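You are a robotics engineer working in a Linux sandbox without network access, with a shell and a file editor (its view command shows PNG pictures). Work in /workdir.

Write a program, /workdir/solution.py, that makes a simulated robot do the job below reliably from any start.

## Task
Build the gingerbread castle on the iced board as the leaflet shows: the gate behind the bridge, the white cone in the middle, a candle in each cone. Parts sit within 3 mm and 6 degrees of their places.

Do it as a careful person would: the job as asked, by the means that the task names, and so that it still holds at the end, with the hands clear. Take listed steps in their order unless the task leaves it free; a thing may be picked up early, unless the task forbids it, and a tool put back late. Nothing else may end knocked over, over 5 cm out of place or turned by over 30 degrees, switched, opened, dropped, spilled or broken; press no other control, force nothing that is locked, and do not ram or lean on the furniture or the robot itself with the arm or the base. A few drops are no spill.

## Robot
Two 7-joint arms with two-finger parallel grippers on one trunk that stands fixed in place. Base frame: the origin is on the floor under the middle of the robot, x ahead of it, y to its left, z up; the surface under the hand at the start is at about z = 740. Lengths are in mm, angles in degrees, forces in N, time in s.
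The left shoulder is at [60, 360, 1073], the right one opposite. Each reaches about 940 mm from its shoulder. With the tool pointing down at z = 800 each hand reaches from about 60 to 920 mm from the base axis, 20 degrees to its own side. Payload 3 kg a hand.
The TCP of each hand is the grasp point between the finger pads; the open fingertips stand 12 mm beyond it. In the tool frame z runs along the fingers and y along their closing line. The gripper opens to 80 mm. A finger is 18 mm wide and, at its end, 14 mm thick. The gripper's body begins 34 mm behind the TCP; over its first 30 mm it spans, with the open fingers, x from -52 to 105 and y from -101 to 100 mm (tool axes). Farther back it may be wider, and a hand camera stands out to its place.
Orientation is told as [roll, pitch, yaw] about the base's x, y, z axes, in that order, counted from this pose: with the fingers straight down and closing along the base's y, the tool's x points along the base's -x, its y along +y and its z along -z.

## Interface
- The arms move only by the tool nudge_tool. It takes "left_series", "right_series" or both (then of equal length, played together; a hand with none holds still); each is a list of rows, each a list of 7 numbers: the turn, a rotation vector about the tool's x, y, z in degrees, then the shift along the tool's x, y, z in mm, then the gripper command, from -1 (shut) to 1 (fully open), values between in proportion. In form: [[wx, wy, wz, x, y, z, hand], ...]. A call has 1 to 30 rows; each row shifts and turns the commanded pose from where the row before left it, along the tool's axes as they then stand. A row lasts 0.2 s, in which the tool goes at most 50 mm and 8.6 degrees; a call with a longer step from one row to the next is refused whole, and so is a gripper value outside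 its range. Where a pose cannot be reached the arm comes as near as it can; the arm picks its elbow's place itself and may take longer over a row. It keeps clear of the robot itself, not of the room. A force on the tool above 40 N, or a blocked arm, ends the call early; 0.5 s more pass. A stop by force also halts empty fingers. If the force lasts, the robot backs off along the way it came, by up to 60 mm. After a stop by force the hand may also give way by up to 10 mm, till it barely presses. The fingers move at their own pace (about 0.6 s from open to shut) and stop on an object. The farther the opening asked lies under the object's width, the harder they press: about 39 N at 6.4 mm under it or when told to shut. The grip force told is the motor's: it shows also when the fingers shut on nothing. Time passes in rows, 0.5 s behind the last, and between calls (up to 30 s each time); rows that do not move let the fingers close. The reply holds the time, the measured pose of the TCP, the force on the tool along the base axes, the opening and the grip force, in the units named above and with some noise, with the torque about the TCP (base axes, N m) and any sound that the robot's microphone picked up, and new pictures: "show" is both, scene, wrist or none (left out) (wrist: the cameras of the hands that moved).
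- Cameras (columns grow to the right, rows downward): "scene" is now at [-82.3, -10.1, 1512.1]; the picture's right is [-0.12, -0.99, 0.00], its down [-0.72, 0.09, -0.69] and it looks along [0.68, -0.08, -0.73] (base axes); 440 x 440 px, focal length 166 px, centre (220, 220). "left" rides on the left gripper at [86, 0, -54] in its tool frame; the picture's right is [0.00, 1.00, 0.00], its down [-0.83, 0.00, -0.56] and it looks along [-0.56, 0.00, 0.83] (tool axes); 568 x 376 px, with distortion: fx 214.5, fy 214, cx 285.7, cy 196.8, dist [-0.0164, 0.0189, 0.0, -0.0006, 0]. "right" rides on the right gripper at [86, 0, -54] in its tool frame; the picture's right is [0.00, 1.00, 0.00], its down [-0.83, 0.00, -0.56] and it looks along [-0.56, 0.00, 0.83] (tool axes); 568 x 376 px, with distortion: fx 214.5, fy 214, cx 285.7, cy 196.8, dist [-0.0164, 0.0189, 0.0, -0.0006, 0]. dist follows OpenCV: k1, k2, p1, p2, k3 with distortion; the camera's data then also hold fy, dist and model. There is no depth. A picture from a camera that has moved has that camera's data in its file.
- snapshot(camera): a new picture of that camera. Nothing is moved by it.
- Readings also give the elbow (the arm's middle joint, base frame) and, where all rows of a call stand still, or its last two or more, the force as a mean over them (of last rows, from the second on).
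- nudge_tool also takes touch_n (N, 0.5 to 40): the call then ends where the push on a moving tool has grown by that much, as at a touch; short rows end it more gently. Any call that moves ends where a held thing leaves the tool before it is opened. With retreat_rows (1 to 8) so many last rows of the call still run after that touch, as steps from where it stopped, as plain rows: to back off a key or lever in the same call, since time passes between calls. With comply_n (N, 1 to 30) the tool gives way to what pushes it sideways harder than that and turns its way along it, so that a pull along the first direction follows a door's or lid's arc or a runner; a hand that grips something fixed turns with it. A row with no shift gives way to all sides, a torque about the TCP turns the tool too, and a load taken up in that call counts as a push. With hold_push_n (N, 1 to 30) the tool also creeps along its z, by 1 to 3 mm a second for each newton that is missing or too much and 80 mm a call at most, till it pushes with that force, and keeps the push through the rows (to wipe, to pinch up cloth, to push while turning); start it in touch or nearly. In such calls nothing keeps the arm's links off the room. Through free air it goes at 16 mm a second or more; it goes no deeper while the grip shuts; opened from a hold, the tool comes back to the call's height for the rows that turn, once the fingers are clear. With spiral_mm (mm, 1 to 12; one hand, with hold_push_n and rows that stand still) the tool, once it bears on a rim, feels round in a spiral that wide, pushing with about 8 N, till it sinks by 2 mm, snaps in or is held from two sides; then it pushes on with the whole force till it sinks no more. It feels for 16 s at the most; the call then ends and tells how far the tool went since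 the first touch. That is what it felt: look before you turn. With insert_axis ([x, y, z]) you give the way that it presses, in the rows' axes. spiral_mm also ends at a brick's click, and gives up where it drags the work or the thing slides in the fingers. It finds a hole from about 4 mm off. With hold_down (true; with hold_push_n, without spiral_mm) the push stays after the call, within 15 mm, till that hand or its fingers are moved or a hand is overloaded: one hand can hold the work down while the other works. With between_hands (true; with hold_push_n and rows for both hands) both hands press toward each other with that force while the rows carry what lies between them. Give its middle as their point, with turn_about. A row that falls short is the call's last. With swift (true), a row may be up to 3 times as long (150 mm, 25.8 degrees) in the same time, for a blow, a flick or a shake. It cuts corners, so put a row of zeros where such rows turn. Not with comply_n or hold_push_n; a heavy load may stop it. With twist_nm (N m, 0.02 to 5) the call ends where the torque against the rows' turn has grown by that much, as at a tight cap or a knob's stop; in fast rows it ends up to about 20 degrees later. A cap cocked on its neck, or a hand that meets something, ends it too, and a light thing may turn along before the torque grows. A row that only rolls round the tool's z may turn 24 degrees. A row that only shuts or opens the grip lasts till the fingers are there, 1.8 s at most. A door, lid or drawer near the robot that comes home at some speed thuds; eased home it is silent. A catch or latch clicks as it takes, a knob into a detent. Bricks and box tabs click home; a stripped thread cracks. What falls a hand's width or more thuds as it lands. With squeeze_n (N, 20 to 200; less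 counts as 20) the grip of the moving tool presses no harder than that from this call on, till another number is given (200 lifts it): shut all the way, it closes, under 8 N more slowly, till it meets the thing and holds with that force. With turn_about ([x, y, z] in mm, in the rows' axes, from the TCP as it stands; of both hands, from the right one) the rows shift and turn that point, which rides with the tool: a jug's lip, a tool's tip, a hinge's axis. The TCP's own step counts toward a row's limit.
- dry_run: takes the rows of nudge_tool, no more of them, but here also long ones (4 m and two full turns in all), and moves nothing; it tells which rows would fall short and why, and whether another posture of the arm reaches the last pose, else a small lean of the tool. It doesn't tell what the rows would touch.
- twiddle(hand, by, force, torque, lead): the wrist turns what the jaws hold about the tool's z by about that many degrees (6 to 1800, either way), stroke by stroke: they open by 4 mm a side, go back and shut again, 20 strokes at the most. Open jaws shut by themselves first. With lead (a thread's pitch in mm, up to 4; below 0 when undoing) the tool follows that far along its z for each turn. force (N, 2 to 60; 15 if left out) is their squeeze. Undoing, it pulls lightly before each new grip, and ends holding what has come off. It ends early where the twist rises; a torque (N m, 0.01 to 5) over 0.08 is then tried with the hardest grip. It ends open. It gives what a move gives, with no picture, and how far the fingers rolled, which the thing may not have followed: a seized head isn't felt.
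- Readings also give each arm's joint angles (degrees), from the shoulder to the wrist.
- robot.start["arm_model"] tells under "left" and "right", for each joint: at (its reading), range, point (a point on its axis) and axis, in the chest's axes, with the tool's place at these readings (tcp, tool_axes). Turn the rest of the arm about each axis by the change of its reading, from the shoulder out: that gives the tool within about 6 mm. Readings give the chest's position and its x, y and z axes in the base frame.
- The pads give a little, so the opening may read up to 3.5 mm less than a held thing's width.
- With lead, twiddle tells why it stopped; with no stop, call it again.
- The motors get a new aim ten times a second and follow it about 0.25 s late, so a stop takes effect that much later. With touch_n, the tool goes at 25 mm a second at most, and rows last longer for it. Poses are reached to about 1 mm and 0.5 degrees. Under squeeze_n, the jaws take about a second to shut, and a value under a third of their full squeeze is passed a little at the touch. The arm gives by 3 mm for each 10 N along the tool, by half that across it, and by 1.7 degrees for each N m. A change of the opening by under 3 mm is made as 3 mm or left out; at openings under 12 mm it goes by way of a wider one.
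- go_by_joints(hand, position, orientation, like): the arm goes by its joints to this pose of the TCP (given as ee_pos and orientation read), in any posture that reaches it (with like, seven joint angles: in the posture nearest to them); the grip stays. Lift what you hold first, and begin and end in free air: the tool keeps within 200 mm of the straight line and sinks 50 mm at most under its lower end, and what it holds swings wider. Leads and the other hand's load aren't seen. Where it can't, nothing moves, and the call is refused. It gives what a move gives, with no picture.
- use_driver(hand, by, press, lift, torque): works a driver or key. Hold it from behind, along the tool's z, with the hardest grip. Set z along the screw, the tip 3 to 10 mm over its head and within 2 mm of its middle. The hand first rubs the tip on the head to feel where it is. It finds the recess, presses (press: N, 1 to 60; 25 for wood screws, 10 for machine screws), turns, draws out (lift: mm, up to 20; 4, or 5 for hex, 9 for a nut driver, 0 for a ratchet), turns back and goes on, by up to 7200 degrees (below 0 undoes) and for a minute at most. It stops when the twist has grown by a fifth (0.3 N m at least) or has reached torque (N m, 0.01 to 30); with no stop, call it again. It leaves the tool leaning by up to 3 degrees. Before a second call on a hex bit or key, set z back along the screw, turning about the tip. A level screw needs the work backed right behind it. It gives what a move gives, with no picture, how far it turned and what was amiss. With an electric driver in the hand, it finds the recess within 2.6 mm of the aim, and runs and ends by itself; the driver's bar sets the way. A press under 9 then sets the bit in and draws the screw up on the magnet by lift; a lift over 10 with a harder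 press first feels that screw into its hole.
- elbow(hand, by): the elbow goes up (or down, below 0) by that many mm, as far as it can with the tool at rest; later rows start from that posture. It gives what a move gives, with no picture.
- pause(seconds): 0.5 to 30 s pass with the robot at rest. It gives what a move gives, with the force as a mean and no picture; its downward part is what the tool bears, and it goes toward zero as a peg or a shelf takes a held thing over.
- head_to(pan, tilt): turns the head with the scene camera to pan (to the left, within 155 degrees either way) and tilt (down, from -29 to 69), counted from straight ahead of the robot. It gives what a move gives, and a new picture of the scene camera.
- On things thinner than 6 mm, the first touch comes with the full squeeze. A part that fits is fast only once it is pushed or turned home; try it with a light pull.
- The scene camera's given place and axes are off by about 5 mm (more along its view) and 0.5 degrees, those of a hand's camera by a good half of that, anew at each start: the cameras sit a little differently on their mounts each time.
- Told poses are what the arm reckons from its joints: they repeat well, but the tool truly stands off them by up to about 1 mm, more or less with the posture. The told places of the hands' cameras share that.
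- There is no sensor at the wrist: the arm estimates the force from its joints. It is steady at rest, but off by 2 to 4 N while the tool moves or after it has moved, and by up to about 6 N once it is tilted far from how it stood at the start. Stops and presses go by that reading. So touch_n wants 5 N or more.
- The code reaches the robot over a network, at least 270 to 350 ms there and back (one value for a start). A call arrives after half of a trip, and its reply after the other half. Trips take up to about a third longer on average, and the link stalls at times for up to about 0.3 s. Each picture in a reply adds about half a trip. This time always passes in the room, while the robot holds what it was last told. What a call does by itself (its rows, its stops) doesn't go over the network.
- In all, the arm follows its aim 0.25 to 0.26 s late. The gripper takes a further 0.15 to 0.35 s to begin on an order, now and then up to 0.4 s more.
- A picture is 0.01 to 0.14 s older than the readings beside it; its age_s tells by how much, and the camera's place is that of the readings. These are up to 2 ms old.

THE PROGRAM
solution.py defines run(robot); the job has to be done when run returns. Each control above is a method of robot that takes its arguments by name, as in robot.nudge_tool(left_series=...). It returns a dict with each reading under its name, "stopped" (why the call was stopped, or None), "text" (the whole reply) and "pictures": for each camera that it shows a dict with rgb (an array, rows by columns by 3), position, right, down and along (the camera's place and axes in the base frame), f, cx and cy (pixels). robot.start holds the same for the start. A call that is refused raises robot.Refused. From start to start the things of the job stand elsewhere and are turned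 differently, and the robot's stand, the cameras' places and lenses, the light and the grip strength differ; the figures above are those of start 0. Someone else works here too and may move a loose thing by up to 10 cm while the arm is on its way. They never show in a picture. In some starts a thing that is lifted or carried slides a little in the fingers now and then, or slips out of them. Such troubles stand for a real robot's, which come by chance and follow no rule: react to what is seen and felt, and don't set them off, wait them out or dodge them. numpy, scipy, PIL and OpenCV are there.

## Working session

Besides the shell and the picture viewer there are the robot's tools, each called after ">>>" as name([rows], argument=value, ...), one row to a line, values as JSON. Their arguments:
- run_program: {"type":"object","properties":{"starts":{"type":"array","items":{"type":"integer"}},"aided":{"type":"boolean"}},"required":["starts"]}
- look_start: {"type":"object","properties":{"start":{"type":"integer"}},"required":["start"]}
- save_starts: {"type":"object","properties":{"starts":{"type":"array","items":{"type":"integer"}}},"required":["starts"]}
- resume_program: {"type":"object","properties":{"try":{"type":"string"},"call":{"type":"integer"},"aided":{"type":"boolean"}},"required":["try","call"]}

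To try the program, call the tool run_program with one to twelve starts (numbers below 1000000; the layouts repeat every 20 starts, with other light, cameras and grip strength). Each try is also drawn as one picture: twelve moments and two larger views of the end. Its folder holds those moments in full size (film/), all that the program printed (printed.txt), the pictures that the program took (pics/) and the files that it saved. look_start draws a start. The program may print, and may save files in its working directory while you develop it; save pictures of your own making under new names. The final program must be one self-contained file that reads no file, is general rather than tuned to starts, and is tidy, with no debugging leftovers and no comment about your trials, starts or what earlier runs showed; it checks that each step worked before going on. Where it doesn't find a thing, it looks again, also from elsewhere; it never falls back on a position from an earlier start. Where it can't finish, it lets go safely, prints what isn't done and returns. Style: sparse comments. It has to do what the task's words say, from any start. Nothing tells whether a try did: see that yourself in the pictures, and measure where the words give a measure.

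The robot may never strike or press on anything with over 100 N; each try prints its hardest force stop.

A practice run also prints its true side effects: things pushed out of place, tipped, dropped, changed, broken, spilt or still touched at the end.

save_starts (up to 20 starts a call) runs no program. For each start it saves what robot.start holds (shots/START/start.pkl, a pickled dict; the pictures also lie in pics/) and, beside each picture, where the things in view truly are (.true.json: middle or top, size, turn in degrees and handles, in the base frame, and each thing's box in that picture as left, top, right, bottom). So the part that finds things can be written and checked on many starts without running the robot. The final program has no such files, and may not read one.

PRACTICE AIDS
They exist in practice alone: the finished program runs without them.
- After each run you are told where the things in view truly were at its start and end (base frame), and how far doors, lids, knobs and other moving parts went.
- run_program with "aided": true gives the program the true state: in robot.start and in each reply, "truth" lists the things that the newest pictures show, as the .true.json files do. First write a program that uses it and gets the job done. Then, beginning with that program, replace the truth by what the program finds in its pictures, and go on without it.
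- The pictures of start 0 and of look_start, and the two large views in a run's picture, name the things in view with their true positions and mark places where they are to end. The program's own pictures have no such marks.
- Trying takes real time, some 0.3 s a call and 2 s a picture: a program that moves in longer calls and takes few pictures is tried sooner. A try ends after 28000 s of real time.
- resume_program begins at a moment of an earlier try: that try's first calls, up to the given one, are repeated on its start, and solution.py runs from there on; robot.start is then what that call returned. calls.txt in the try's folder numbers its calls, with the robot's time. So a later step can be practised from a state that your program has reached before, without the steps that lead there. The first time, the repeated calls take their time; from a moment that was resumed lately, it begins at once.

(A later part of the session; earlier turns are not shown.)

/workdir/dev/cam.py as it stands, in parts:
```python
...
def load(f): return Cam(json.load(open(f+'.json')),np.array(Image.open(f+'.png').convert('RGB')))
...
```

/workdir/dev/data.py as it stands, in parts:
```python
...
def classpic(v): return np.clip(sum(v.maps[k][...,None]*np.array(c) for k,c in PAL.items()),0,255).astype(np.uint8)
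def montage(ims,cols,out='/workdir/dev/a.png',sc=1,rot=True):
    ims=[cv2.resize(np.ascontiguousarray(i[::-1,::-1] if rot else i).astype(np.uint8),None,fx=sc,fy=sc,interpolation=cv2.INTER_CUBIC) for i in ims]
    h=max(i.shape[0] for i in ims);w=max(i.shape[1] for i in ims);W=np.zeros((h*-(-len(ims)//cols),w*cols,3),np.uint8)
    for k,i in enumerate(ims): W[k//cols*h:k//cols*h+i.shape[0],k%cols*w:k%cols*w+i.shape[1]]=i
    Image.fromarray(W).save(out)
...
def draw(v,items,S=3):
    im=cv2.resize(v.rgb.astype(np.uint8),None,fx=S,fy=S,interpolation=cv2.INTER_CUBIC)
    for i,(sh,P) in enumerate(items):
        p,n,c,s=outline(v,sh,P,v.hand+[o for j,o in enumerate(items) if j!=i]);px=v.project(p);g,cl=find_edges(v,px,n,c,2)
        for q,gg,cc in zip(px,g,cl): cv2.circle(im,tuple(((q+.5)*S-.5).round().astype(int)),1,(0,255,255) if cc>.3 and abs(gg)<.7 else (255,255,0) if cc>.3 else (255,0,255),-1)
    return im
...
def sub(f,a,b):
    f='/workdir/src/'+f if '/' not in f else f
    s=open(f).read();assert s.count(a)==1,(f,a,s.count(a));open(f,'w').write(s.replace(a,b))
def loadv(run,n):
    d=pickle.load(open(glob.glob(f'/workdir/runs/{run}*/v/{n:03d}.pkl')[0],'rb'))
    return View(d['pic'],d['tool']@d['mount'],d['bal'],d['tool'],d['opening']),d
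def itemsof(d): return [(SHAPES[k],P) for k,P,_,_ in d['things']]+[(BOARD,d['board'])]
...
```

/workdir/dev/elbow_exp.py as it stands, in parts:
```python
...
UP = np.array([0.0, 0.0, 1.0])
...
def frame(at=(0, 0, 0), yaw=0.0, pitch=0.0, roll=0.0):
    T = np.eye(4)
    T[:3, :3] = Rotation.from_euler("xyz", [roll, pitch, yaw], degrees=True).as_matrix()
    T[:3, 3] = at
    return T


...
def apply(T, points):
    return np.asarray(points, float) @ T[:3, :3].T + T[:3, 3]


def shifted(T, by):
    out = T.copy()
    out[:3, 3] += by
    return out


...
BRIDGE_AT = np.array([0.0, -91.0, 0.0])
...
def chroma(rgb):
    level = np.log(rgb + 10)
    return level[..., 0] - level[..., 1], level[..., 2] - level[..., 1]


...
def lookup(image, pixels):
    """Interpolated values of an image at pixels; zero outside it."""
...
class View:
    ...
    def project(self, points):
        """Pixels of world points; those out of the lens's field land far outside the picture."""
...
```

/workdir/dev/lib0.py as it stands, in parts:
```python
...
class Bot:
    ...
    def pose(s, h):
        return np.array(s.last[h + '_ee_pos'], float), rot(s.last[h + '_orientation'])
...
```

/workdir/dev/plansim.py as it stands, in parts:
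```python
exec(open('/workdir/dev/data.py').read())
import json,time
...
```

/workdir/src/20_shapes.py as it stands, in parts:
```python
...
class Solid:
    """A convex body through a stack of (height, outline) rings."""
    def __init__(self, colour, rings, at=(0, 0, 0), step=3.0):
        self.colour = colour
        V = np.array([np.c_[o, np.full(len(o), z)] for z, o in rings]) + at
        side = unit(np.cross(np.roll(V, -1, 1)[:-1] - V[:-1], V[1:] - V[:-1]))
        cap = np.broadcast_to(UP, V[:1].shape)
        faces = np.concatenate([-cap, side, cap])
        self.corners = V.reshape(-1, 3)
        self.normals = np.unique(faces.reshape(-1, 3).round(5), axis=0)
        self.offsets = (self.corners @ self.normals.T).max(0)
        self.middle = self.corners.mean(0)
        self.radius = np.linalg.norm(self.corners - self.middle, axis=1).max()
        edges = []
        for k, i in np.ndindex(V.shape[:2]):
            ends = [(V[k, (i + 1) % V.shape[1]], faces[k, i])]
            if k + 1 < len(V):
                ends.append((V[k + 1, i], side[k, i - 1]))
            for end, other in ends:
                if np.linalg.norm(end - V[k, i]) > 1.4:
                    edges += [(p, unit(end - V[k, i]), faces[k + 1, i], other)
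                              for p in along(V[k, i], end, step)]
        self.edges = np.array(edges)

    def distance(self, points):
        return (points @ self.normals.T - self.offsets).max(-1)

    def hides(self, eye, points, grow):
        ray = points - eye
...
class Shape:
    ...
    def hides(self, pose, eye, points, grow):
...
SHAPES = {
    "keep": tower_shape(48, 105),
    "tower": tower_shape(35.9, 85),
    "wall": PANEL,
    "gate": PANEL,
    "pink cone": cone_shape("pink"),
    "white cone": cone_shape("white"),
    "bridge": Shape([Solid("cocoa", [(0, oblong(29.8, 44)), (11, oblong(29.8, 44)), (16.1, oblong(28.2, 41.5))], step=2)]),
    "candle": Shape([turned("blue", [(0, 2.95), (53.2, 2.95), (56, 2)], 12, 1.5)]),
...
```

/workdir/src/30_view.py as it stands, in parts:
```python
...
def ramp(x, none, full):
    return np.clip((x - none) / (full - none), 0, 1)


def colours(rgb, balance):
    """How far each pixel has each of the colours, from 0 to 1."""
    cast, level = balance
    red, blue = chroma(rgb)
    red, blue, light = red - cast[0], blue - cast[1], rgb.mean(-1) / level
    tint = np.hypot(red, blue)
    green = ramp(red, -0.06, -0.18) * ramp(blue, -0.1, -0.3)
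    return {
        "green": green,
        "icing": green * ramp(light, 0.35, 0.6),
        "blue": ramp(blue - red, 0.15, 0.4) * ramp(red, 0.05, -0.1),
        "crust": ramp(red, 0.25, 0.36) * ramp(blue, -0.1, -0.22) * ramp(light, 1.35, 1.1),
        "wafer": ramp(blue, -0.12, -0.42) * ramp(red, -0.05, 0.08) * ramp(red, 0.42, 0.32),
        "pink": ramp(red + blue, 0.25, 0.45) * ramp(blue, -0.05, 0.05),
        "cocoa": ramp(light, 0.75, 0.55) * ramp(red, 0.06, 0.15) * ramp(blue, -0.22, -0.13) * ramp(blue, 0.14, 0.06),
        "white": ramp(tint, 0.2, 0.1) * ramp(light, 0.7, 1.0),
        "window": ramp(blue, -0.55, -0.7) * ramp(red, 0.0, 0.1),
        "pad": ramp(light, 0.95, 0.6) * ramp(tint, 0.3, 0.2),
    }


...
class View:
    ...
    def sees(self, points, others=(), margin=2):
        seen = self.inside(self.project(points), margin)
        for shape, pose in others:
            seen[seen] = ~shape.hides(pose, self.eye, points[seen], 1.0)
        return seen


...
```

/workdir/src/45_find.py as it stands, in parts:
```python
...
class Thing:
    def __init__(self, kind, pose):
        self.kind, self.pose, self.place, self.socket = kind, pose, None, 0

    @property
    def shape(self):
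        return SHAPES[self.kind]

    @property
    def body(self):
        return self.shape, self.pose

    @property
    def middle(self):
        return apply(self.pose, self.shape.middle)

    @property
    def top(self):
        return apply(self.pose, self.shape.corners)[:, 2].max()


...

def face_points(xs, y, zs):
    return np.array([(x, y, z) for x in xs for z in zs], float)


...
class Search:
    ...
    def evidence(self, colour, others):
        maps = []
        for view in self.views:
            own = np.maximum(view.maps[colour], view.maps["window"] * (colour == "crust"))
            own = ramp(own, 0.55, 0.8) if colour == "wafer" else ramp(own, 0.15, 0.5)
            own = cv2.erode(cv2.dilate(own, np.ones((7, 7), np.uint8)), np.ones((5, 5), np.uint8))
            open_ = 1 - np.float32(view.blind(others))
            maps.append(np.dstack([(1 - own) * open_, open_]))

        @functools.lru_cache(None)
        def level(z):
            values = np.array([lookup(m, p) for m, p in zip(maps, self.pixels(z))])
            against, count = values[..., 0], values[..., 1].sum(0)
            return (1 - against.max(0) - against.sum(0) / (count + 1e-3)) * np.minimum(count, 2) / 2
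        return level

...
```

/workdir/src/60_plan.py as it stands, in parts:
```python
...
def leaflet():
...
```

```bash
cd /workdir && python3 - <<'E'
exec(open('dev/data.py').read())
ims=[]
for run,n in (('010_start34',94),('010_start37',107),('010_start34',96),('010_start39',115)):
    v,d=loadv(run,n)
    P=[P for k,P,_,_ in d['things'] if k=='bridge']
    P=P[0] if P else d['board']@frame(BRIDGE_AT-UP*6)
    c=v.project(apply(P,[[0,0,14]]))[0].round().astype(int)
    pts=apply(P,[(x,y,16) for x in range(-10,11,2) for y in range(-16,17,2)])
    rgb=lookup(cv2.GaussianBlur(v.rgb,(0,0),.6),v.project(pts));r,b=chroma(rgb)
    print(run,n,np.median(rgb,0),np.percentile(r-v.balance[0][0],[10,50,90]),np.percentile(b-v.balance[0][1],[10,50,90]),np.percentile(rgb.mean(1)/v.balance[1],[10,50,90]),v.balance)
    sl=np.s_[c[1]-35:c[1]+35,c[0]-35:c[0]+35]
    ims+=[v.rgb[sl],classpic(v)[sl]]
montage(ims,4,sc=4)
E
```

```text
010_start34 94 [52.9  34.07 28.67] [0.27 0.33 0.39] [-0.17 -0.11 -0.07] [0.19 0.31 0.44] (array([ 0.03, -0.02]), np.float32(126.0))
010_start37 107 [44.24 31.06 28.29] [0.24 0.28 0.38] [-0.11 -0.07 -0.04] [0.17 0.3  0.38] (array([ 0., -0.]), np.float32(117.0))
010_start34 96 [52.9  34.54 29.93] [0.27 0.3  0.35] [-0.15 -0.12 -0.08] [0.21 0.27 0.38] (array([0.01, 0.01]), np.float32(142.66667))
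010_start39 115 [65.83 47.91 43.63] [0.22 0.25 0.3 ] [-0.14 -0.08 -0.05] [0.27 0.37 0.45] (array([0.  , 0.02]), np.float32(139.0))
```

View /workdir/dev/a.png

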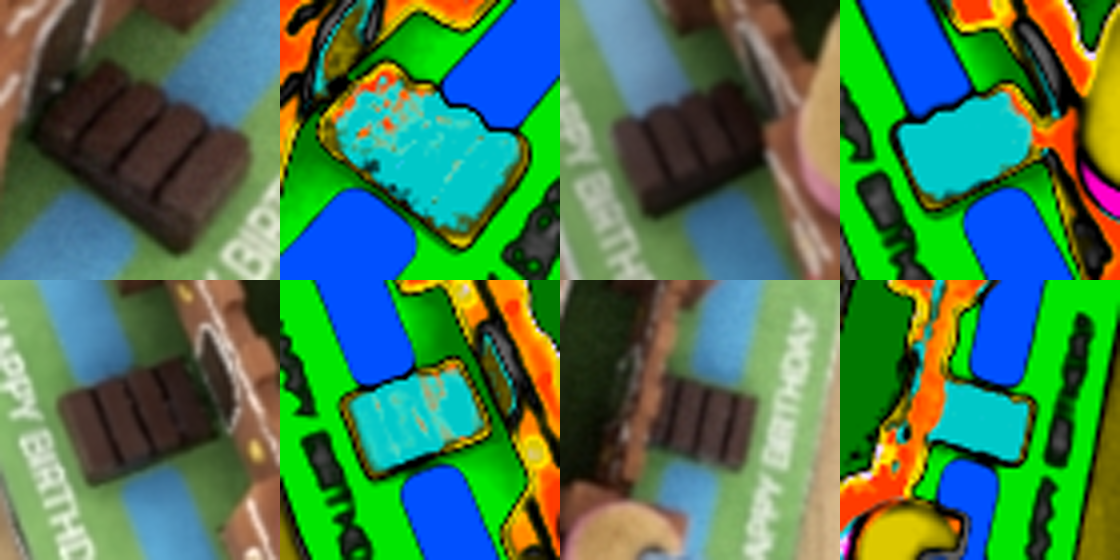

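```bash
cd /workdir && python3 - <<'E'
exec(open('dev/data.py').read())
sub('30_view.py','''        "white": ramp(tint''','''        "dark": ramp(light, 0.8, 0.5) * ramp(red, -0.12, 0.04),
        "white": ramp(tint''')
sub('20_shapes.py','Solid("cocoa"','Solid("dark"')
sub('45_find.py','''            own = np.maximum(view.maps[colour], view.maps["window"] * (colour == "crust"))
''','''            own = view.filled(colour)
''')
sub('30_view.py','''    @property
    def eye(self):''','''    def filled(self, colour):
        """How far each pixel looks like the inside of a body with that outline colour."""
        if colour == "crust":
            return np.maximum(self.maps["crust"], self.maps["window"])
        return self.maps["cocoa" if colour == "dark" else colour]

    @property
    def eye(self):''')
sub('45_find.py','''def face_points(''','''def presence(views, shape, pose, others):
    """The share of a shape's area in the views that has its colour, and that area in pixels."""
    solid, total, area = shape.solids[0], 0.0, 0.0
    points = apply(pose, solid.inner)
    for view in views:
        seen = view.sees(points, others, 8)
        for hand, tool in view.hand:
            seen[seen] = ~hand.hides(tool, view.eye, points[seen], 3.0)
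        size = solid.radius * solid.girth * (view.focal[0] / np.linalg.norm(points.mean(0) - view.eye)) ** 2 / len(points)
        total += size * ramp(lookup(view.filled(solid.colour), view.project(points[seen])), 0.1, 0.5).sum()
        area += size * seen.sum()
    return total / (area + 1e-6), area


def face_points(''')
sub('20_shapes.py','''        self.edges = np.array(edges)

    def distance(self, points):''','''        self.edges = np.array(edges)
        self.girth = -2 * self.distance(self.middle)
        box = np.random.default_rng(0).uniform(self.corners.min(0), self.corners.max(0), (400, 3))
        self.inner = box[self.distance(box) < -self.girth / 6][:100]

    def distance(self, points):''')
E
cat > dev/t.py <<'E'
exec(open('/workdir/dev/data.py').read())
rows=[];rng=np.random.default_rng(1)
for run in sys.argv[1:]:
  for n in range(13,len(glob.glob(f'runs/{run}/v/*'))+1,2):
    v,d=loadv(run,n);items=itemsof(d)
    for i,(k,P,pl,held) in enumerate(d['things']):
        sh=SHAPES[k];m=apply(P,sh.middle);oth=items[:i]+items[i+1:]
        if held or np.linalg.norm(m-v.eye)>400 or not v.sees(m[None],(),20): continue
        p,a=presence([v],sh,P,oth)
        if a<10: continue
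        f=Fit([v],[(sh,P)],(1,1,.6,.3,.3,1),oth,(3,2))
        rows.append((run,n,k,pl,True,p,a,f.share,f.extent,np.linalg.norm(m-v.eye)))
  # things that are not there: the next look's changes
  for n in range(16,len(glob.glob(f'runs/{run}/v/*'))+1,4):
    v,d=loadv(run,n);items=itemsof(d);d0=loadv(run,13)[1];pls=leaflet()
    filled={pl for _,_,pl,_ in d['things']}
    ghosts=[(k,P,None) for k,P,_,_ in d0['things'] if not any(np.linalg.norm((P-Q)[:3,3])<30 for _,Q,_,_ in d['things'])]
    ghosts+=[(p.kind,d['board']@p.pose,j) for j,p in enumerate(pls) if j not in filled and all(pls.index(o) in filled for o in p.on)]
    for k,P,pl in ghosts:
        sh=SHAPES[k];m=apply(P,sh.middle)
        if np.linalg.norm(m-v.eye)>400 or not v.sees(m[None],(),20) or any(h and np.linalg.norm((P-Q)[:2,3])<30 for _,Q,_,h in d['things']): continue
        p,a=presence([v],sh,P,items)
        if a<10: continue
        f=Fit([v],[(sh,P)],(1,1,.6,.3,.3,1),items,(3,2))
        rows.append((run,n,k,pl,False,p,a,f.share,f.extent,np.linalg.norm(m-v.eye)))
pickle.dump(rows,open('dev/rows.pkl','wb'))
E
time python3 dev/t.py 010_start39 010_start28 010_start37 010_start20
cat > dev/t2.py <<'E'
import pickle,numpy as np
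R=pickle.load(open('/workdir/dev/rows.pkl','rb'));np.set_printoptions(precision=2,suppress=True,linewidth=200)
for k in ('keep','tower','wall','gate','bridge','pink cone','white cone','candle'):
  for placed in (False,True):
    for there in (True,False):
        A=np.array([r[5:] for r in R if r[2]==k and r[4]==there and (r[3] is not None)==placed and r[6]>40 and r[8]>12])
        if len(A): q=[0,2,10,50] if there else [50,90,98,100];print('%-10s'%k,'placed' if placed else 'loose ','there' if there else 'ghost',len(A),'area',np.percentile(A[:,0],q),'edge',np.percentile(A[:,2],q))
E
python3 dev/t2.py
```

```text
keep       loose  there 7 area [0.79 0.79 0.8  0.9 ] edge [0.73 0.74 0.76 0.82]
keep       loose  ghost 18 area [0. 0. 0. 0.] edge [0.   0.   0.01 0.01]
keep       placed there 124 area [0.47 0.65 0.71 0.81] edge [0.18 0.26 0.42 0.7 ]
tower      loose  there 59 area [0.   0.   0.65 0.88] edge [0.53 0.56 0.68 0.76]
tower      loose  ghost 62 area [0.   0.   0.07 0.09] edge [0.   0.01 0.04 0.05]
tower      placed there 354 area [0.16 0.3  0.63 0.95] edge [0.1  0.18 0.4  0.74]
tower      placed ghost 22 area [0. 0. 0. 0.] edge [0.   0.05 0.07 0.07]
wall       loose  there 31 area [0.62 0.67 0.76 0.93] edge [0.34 0.48 0.61 0.73]
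wall       loose  ghost 36 area [0.   0.02 0.03 0.04] edge [0. 0. 0. 0.]
wall       placed there 205 area [0.33 0.41 0.51 0.77] edge [0.   0.27 0.39 0.66]
wall       placed ghost 17 area [0.08 0.21 0.24 0.24] edge [0.   0.05 0.07 0.07]
gate       loose  there 22 area [0.64 0.65 0.68 0.72] edge [0.32 0.36 0.45 0.61]
gate       loose  ghost 6 area [0. 0. 0. 0.] edge [0. 0. 0. 0.]
gate       placed there 65 area [0.29 0.3  0.4  0.67] edge [0.   0.27 0.32 0.48]
gate       placed ghost 7 area [0.21 0.32 0.36 0.38] edge [0.   0.03 0.05 0.05]
bridge     loose  there 24 area [0.58 0.61 0.66 1.  ] edge [0.28 0.33 0.4  0.62]
bridge     loose  ghost 11 area [0. 0. 0. 0.] edge [0. 0. 0. 0.]
bridge     placed there 48 area [0.82 0.83 0.87 0.99] edge [0.04 0.12 0.26 0.63]
bridge     placed ghost 21 area [0.   0.9  0.96 0.96] edge [0.03 0.43 0.45 0.46]
pink cone  loose  there 72 area [0.88 0.92 0.97 1.  ] edge [0.27 0.34 0.52 0.61]
pink cone  loose  ghost 31 area [0.   0.   0.02 0.04] edge [0. 0. 0. 0.]
pink cone  placed there 187 area [0.89 0.97 1.   1.  ] edge [0.2  0.31 0.46 0.62]
pink cone  placed ghost 45 area [0.1  0.59 0.71 0.76] edge [0.01 0.06 0.07 0.08]
white cone loose  there 37 area [0.9  0.94 0.98 1.  ] edge [0.34 0.45 0.51 0.58]
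white cone loose  ghost 3 area [0. 0. 0. 0.] edge [0. 0. 0. 0.]
white cone placed there 42 area [0.94 0.95 0.97 1.  ] edge [0.49 0.5  0.64 0.71]
white cone placed ghost 22 area [0.06 0.44 0.65 0.66] edge [0.01 0.03 0.04 0.04]
candle     loose  there 135 area [0.   0.44 0.57 0.68] edge [0.21 0.41 0.46 0.55]
candle     loose  ghost 20 area [0. 0. 0. 0.] edge [0. 0. 0. 0.]
candle     placed there 104 area [0.66 0.88 0.92 0.98] edge [0.54 0.59 0.72 0.8 ]
candle     placed ghost 48 area [0.   0.   0.12 0.13] edge [0.   0.   0.08 0.13]
real	0m54.358s
user	0m50.574s
sys	0m2.919s
```

```bash
cd /workdir && python3 - <<'E'
exec(open('dev/data.py').read())
R=pickle.load(open('/workdir/dev/rows.pkl','rb'))
for r in R:
    if r[4] and r[6]>20 and (r[5]<0.25 or r[7]<0.12): print(r[:4],np.array(r[5:]))
sub('30_view.py','''        if colour == "crust":
            return np.maximum(self.maps["crust"], self.maps["window"])
        return self.maps["cocoa" if colour == "dark" else colour]
''','''        own = np.maximum(self.maps["cocoa" if colour == "dark" else colour], self.maps["window"] * (colour == "crust"))
        return ramp(own, 0.55, 0.8) if colour == "wafer" else ramp(own, 0.15, 0.5)
''')
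sub('45_find.py','''            own = view.filled(colour)
            own = ramp(own, 0.55, 0.8) if colour == "wafer" else ramp(own, 0.15, 0.5)
            own = cv2.erode(cv2.dilate(own, ''','''            own = cv2.erode(cv2.dilate(view.filled(colour), ''')
sub('45_find.py','ramp(lookup(view.filled(solid.colour), view.project(points[seen])), 0.1, 0.5).sum()','lookup(view.filled(solid.colour), view.project(points[seen])).sum()')
E
```

```text
('010_start39', 19, 'tower', None) [   0.03 4216.73    0.82   76.    133.07]
('010_start39', 61, 'wall', 7) [  0.85  21.89   0.     0.   288.37]
('010_start39', 67, 'wall', 7) [  0.41  46.78   0.02   9.98 199.52]
('010_start39', 77, 'gate', 5) [  0.09  42.78   0.02   8.99 199.74]
('010_start39', 83, 'candle', None) [  0.1   31.98   0.29  36.44 319.43]
('010_start39', 101, 'tower', 2) [  1.   340.41   0.12  27.93 318.5 ]
('010_start39', 117, 'wall', 7) [  0.97  21.26   0.     0.   281.21]
('010_start28', 15, 'tower', None) [   0.   7014.82    0.73   39.     91.39]
('010_start28', 19, 'tower', None) [   0.02 4564.81    0.81   63.    127.66]
('010_start28', 47, 'tower', 1) [   0.2  2591.09    0.79   76.56  171.1 ]
('010_start28', 51, 'tower', 2) [   0.24 1850.9     0.79   75.51  203.33]
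('010_start28', 61, 'wall', 7) [  0.89  24.74   0.     0.   282.25]
('010_start28', 69, 'wall', 7) [  0.67  71.32   0.02  10.   192.41]
('010_start28', 69, 'tower', 3) [  0.95  85.42   0.1    4.   235.41]
('010_start28', 99, 'wall', 7) [  0.58 121.47   0.01  11.88 245.82]
('010_start28', 109, 'gate', 5) [  0.25 121.21   0.    11.85 246.09]
('010_start37', 43, 'tower', 3) [   0.22 1945.03    0.78   76.71  198.22]
('010_start37', 65, 'gate', 5) [  0.5  150.75   0.     0.   126.9 ]
('010_start37', 67, 'gate', 5) [  0.66 389.52   0.     0.   130.6 ]
('010_start37', 67, 'tower', 4) [  1.    47.57   0.     0.   260.06]
('010_start37', 71, 'gate', 5) [  0.57 208.13   0.    19.   180.59]
('010_start37', 81, 'wall', 8) [  0.87 198.16   0.    21.   185.24]
('010_start37', 93, 'wall', 6) [  0.86  70.66   0.     0.   356.45]
('010_start37', 93, 'bridge', 9) [  0.87  79.61   0.04  31.83 358.28]
('010_start37', 99, 'candle', None) [  0.    66.98   0.21  35.   125.42]
('010_start37', 105, 'tower', 1) [  1.   440.02   0.12  27.61 313.4 ]
('010_start37', 107, 'tower', 1) [  0.99 523.97   0.1   32.15 292.36]
('010_start37', 123, 'wall', 6) [  0.76  73.37   0.     0.   388.19]
('010_start20', 15, 'tower', None) [   0.   6947.32    0.69   43.     95.92]
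('010_start20', 25, 'tower', None) [    0.   11974.36     0.82    53.      76.89]
('010_start20', 41, 'tower', 3) [   0.16 1835.14    0.83   75.54  204.22]
('010_start20', 53, 'wall', 7) [  0.97  79.89   0.    15.   200.47]
('010_start20', 61, 'wall', 7) [  0.87  20.07   0.     0.   288.28]
('010_start20', 63, 'gate', 5) [  0.59 380.8    0.     0.   132.22]
('010_start20', 65, 'wall', 8) [  0.88  63.72   0.     0.   391.03]
('010_start20', 73, 'wall', 8) [  0.88  32.43   0.     0.   282.13]
('010_start20', 75, 'wall', 6) [  0.92  35.04   0.     0.   286.83]
('010_start20', 77, 'wall', 7) [  0.47  67.92   0.06   5.39 233.36]
```

```bash
cd /workdir && cat > dev/t.py <<'E'
exec(open('/workdir/dev/data.py').read())
import time
for run in sys.argv[1:]:
  last=None
  for n in range(13,len(glob.glob(f'runs/{run}/v/*'))+1):
    v,d=loadv(run,n);items=itemsof(d)
    for i,(k,P,pl,held) in enumerate(d['things']):
        if not held or (k,n-1)==last and 0: continue
        if last==(k,n-1): last=(k,n);continue
        last=(k,n)
        sh=SHAPES[k];oth=items[:i]+items[i+1:];t=time.time()
        F=[Fit([v],[(sh,shifted(P,-UP*s))],HELD,oth,(6,3,2),about=v.tool) for s in range(-24,31,6)]
        print(n,'%-10s'%k,' '.join('%5.1f/%2d'%(P[2,3]-f.pose[2,3],f.share*100) for f in F),'n%d %.1fs'%(F[4].extent,time.time()-t))
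E
python3 dev/t.py 010_start36 010_start39 010_start28
```

```text
16 keep       -22.2/45 -17.1/48 -11.3/42  -4.6/38   0.5/34   5.7/35  18.2/55  20.9/85  20.9/85  24.2/57 n151 0.3s
23 keep       -22.8/61 -16.8/63 -11.4/58  -0.5/76  -0.2/90   3.9/45   8.9/39  18.7/39  21.8/36  33.3/31 n148 0.3s
28 tower      -23.1/57 -17.5/57 -11.4/57  -2.7/49  -0.1/87   4.9/43   8.3/39  13.5/37  19.6/34  25.2/30 n121 0.3s
33 tower      -23.3/58 -21.2/58 -12.2/52  -2.1/51   0.0/86   4.0/40  12.5/29  15.0/30  25.2/23  30.4/21 n103 0.3s
38 tower      -22.6/60 -17.2/63 -11.8/50  -0.3/82  -0.3/83   4.5/48   8.8/39  12.3/38  21.2/33  27.2/30 n121 0.3s
43 tower      -23.8/37 -18.0/39 -10.8/35  -5.7/30   0.5/27  10.4/44  13.6/83  13.6/84  18.5/46  29.9/29 n103 0.3s
16 keep       -24.0/59 -17.8/62 -13.7/54  -0.2/70   0.1/82   3.5/47   8.9/40  19.1/38  20.7/36  28.0/33 n161 0.3s
21 tower      -24.0/51 -20.0/52 -13.4/41  -2.2/45   0.1/71   4.0/41  13.7/25  15.1/25  23.5/19  28.1/20 n112 0.3s
26 tower      -23.5/59 -16.8/57 -13.2/52  -1.8/52   0.1/80   2.5/51  10.2/39  14.1/38  24.0/34  28.9/31 n133 0.3s
31 tower      -22.4/54 -19.5/53 -12.4/38  -2.1/47   0.1/74   4.2/45  13.6/27  15.3/27  27.0/21  28.7/20 n113 0.3s
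36 tower      -22.9/51 -18.4/51 -12.4/42  -2.3/47   0.0/69   2.3/47  13.4/27  14.7/27  22.0/21  28.7/20 n114 0.3s
41 wall       -20.9/45 -11.2/53  -6.8/66  -4.4/72  -0.7/79  -0.4/81   4.9/58  17.0/39  22.3/36  29.8/30 n134 0.3s
46 wall       -19.0/46  -9.0/60  -6.7/68  -0.9/81  -0.5/81  -0.1/82   7.5/55  15.9/43  23.8/36  29.7/33 n131 0.3s
51 wall       -19.1/47 -10.7/57  -6.0/68  -0.7/82  -0.4/83   0.2/85   5.3/65  15.3/45  23.6/37  29.7/32 n130 0.3s
56 gate       -20.3/40 -11.2/51  -8.6/63  -0.2/84   0.2/84   0.5/84   8.0/60  17.9/44  23.3/46  29.8/36 n120 0.3s
61 bridge     -24.4/19 -18.5/15 -11.3/ 3  -4.2/13   1.2/36   5.7/33   8.6/26  18.7/ 0  24.6/ 6  31.0/ 9 n59 0.2s
66 pink cone  -24.0/ 5 -19.5/ 4 -10.4/ 5  -0.2/88  -0.1/89   0.1/88   0.3/87  18.2/ 4  24.1/ 2  29.7/ 2 n79 0.3s
71 pink cone  -22.8/ 0 -18.8/ 2 -10.5/ 6  -0.2/89   0.0/85   0.2/85   0.3/85  16.0/ 5  23.2/ 1  30.5/ 0 n81 0.2s
76 pink cone  -24.4/ 1 -19.0/ 3 -10.3/ 6  -0.4/79  -0.2/81   0.0/80   2.3/48  16.7/ 7  23.8/ 1  30.7/ 1 n78 0.3s
81 pink cone  -23.9/ 3 -17.8/ 1 -11.3/ 6  -0.3/88  -0.2/88  -0.0/86   3.1/58  16.0/ 5  23.9/ 2  29.8/ 0 n81 0.3s
86 white cone -23.8/ 1 -19.8/ 2 -10.6/ 7  -0.2/80  -0.1/80   0.1/79   0.2/78  18.0/ 3  24.0/ 2  29.6/ 5 n66 0.3s
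91 candle     -21.9/34 -18.5/32  -9.8/46  -2.9/71   0.2/86   2.6/68  12.0/53  18.0/46  24.0/40  30.0/35 n44 0.2s
96 candle     -22.5/31 -19.0/35  -9.9/45  -3.5/72   0.5/83   2.3/65  12.0/46  18.0/39  24.0/35  30.0/31 n44 0.2s
101 candle     -22.2/29 -18.7/35  -9.9/43  -3.0/65   0.7/85   2.3/83  12.0/49  18.0/42  24.0/37  30.0/33 n44 0.2s
106 candle     -24.4/40 -17.4/48 -10.1/53  -3.4/77  -1.3/83   3.5/60  12.0/48  18.0/42  24.0/36  30.0/32 n46 0.2s
111 candle     -24.8/44 -17.9/49  -9.7/58  -2.5/84  -1.9/86   4.8/63  12.0/45  18.0/39  24.0/36  30.0/32 n44 0.2s
16 keep       -22.4/61 -16.9/65 -10.6/64  -0.9/87  -0.9/89   3.1/48   5.8/38  17.8/39  19.9/38  31.2/34 n135 0.3s
21 tower      -22.2/61 -17.5/59 -10.8/60  -2.9/55  -0.1/85   3.7/46  12.5/29  13.9/29  25.8/24  31.5/23 n97 0.3s
26 tower      -22.0/58 -16.0/58  -9.7/52  -2.8/47  -0.1/78   4.9/38   7.1/39  13.7/33  18.3/31  29.6/27 n119 0.3s
31 tower      -22.7/57 -18.8/57 -11.8/55  -1.9/56  -0.1/88   4.7/47  12.4/31  14.6/31  26.4/26  32.4/24 n99 0.3s
36 tower      -22.7/60 -16.5/64 -11.4/61  -1.3/57  -0.0/85   4.0/48   7.8/40  13.2/36  18.3/32  27.5/28 n119 0.3s
41 wall       -22.7/44 -12.2/46  -6.6/55  -2.7/71  -0.5/75   0.2/75  10.3/51  18.0/41  23.9/36  29.3/31 n125 0.3s
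46 wall       -22.7/31 -10.3/45  -7.2/54  -2.9/66  -1.4/71   0.2/74   9.5/57  16.6/50  23.1/41  29.4/33 n136 0.3s
51 wall       -21.9/42 -11.1/50  -7.2/58  -3.0/71  -1.4/74   1.0/73   7.7/53  17.7/40  22.8/36  29.5/29 n130 0.3s
56 gate       -21.5/39 -12.4/50  -4.3/70  -2.4/74   0.0/81   0.3/82   9.1/55  17.9/42  23.7/40  29.4/34 n121 0.3s
61 bridge     -23.1/17 -19.1/23 -11.8/ 3  -4.5/15   0.6/51   3.6/37   7.8/22  18.0/ 0  23.3/ 6  29.3/ 9 n60 0.3s
68 pink cone  -24.2/ 0 -18.5/ 1 -11.8/ 4  -0.7/88  -0.6/89  -0.4/89  -0.4/88  13.4/ 7  24.2/ 3  29.7/ 4 n70 0.3s
73 pink cone  -23.3/ 1 -17.2/ 2 -11.8/ 4  -0.8/82  -0.7/88  -0.6/88   1.2/68  14.8/ 6  24.0/ 1  30.0/ 0 n74 0.3s
78 pink cone  -24.4/ 2 -18.0/ 3  -9.8/ 7  -1.0/83  -0.8/82  -0.5/80   1.4/62  13.7/ 6  24.0/ 3  31.0/ 6 n74 0.3s
83 pink cone  -23.8/ 0 -17.9/ 4 -13.8/ 5  -1.0/87  -0.8/86  -0.6/87  -0.3/83  14.7/ 6  21.5/ 1  30.0/ 0 n74 0.3s
88 white cone -25.9/ 5 -19.1/ 3 -12.2/ 7  -0.8/43  -0.7/75  -0.5/75  10.3/ 4  15.3/ 3  24.2/ 2  30.1/ 1 n74 0.3s
93 candle     -24.5/41 -17.4/46 -10.2/52  -3.4/76  -0.8/86   4.5/60  12.0/49  18.0/42  24.0/37  30.0/33 n44 0.2s
98 candle     -24.5/39 -17.0/44  -9.7/50  -3.6/72  -0.6/82   3.6/59  12.0/46  18.0/40  24.0/35  30.0/31 n44 0.2s
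103 candle     -24.5/44 -17.4/43  -9.8/57  -3.4/77  -0.3/86   6.0/62  12.0/49  18.0/42  24.0/37  30.0/33 n44 0.2s
108 candle     -24.1/42 -17.3/46 -10.2/52  -3.8/77  -0.8/83   3.6/63  12.0/46  18.0/41  24.0/36  30.0/31 n44 0.3s
113 candle     -24.6/39 -17.4/44 -10.1/54  -3.3/79  -0.9/90   3.8/66  12.0/51  18.0/44  24.0/39  30.0/35 n44 0.2s
```

```bash
cd /workdir && grep -A14 "PLAN 9" runs/010_start39/log.txt | cut -c1-150; python3 - <<'E'
exec(open('dev/data.py').read())
ims=[]
for run,n in (('010_start39',59),('010_start39',60),('010_start39',61),('010_start39',62),('010_start39',63),('010_start28',62)):
    v,d=loadv(run,n);im=draw(v,itemsof(d),3);ims.append(im[3*100:3*330,3*185:3*385])
montage(ims,3)
E
```

```text
PLAN 9 bridge left direct cost 18.1 grasp 20 [-20.    1.8] [-20.1 -12.9] short 4.6 0.4s
  look 59 left [654.2 395.5 792.1] [  0.1 -20.    1.8] open 47.1 t=404 elb [ 297.  417. 1290.]
      fit bridge [-0.7 -0.  -0.7 -0.   0.   0.8] q0.69 n57 sd [0.2 1.1 0.5 0.  0.  0.8] T(d[-0.1 -1.1  0.6] yaw-88 tilt0)
    feel False err [ 0.  -0.5 -0. ] [-0.   0.1  0.3] F [0.8, 0.5, -0.8]
  look 60 left [654.  395.7 760.2] [  0.1 -19.9   2.3] open 47.1 t=408 elb [ 317.  408. 1269.]
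      fit bridge [0. 0. 0. 0. 0. 0.] q0.00 n0 sd [3.  3.  0.6 0.  0.  1.5] T(d[-0.1 -1.1  0.6] yaw-88 tilt0)
  look 61 left [546.2  92.4 908.4] [ -0.5 -20.3 -12.6] open 29.2 t=416 elb [ 206.  330. 1364.]
      fit bridge [-1.7 -0.   3.5 -0.   4.7  0. ] q0.61 n57 sd [0.7 0.2 0.5 0.4 0.6 0.4] 
      fit board [-0.4 -0.4 -1.1  0.1 -0.   0.1] q0.72 n587 sd [0.1 0.1 0.2 0.1 0.1 0.1] T(d[-0.5 -0.4  1.1] yaw-103 tilt0)
  look 62 left [542.9  93.1 788.3] [  0.2 -24.3 -12.9] open 29.2 t=420 elb [ 282.  286. 1301.]
      fit bridge [ 1.1  0.1 -0.7 -0.   0.   0.1] q0.40 n58 sd [1.4 0.2 0.7 0.4 0.7 0.5] T(d[-1.6 -0.8  3.8] yaw-103 tilt4)
      fit board [-0.3 -0.3 -0.8  0.   0.  -0. ] q0.55 n270 sd [0.1 0.1 0.1 0.1 0.1 0.1] T(d[-0.3 -0.8  0.8] yaw-103 tilt0)
    near err [ 0.5 -0.5  0.4] [ 0.1 -0.1  0. ]
    near err [-0.2 -0.1 -0.5] [-0.  -0.1  0. ]
    feel False err [ 0.4  0.5 -0.2] [ 0.1 -0.1  0. ] F [0.4, 1.0, -1.4]
```

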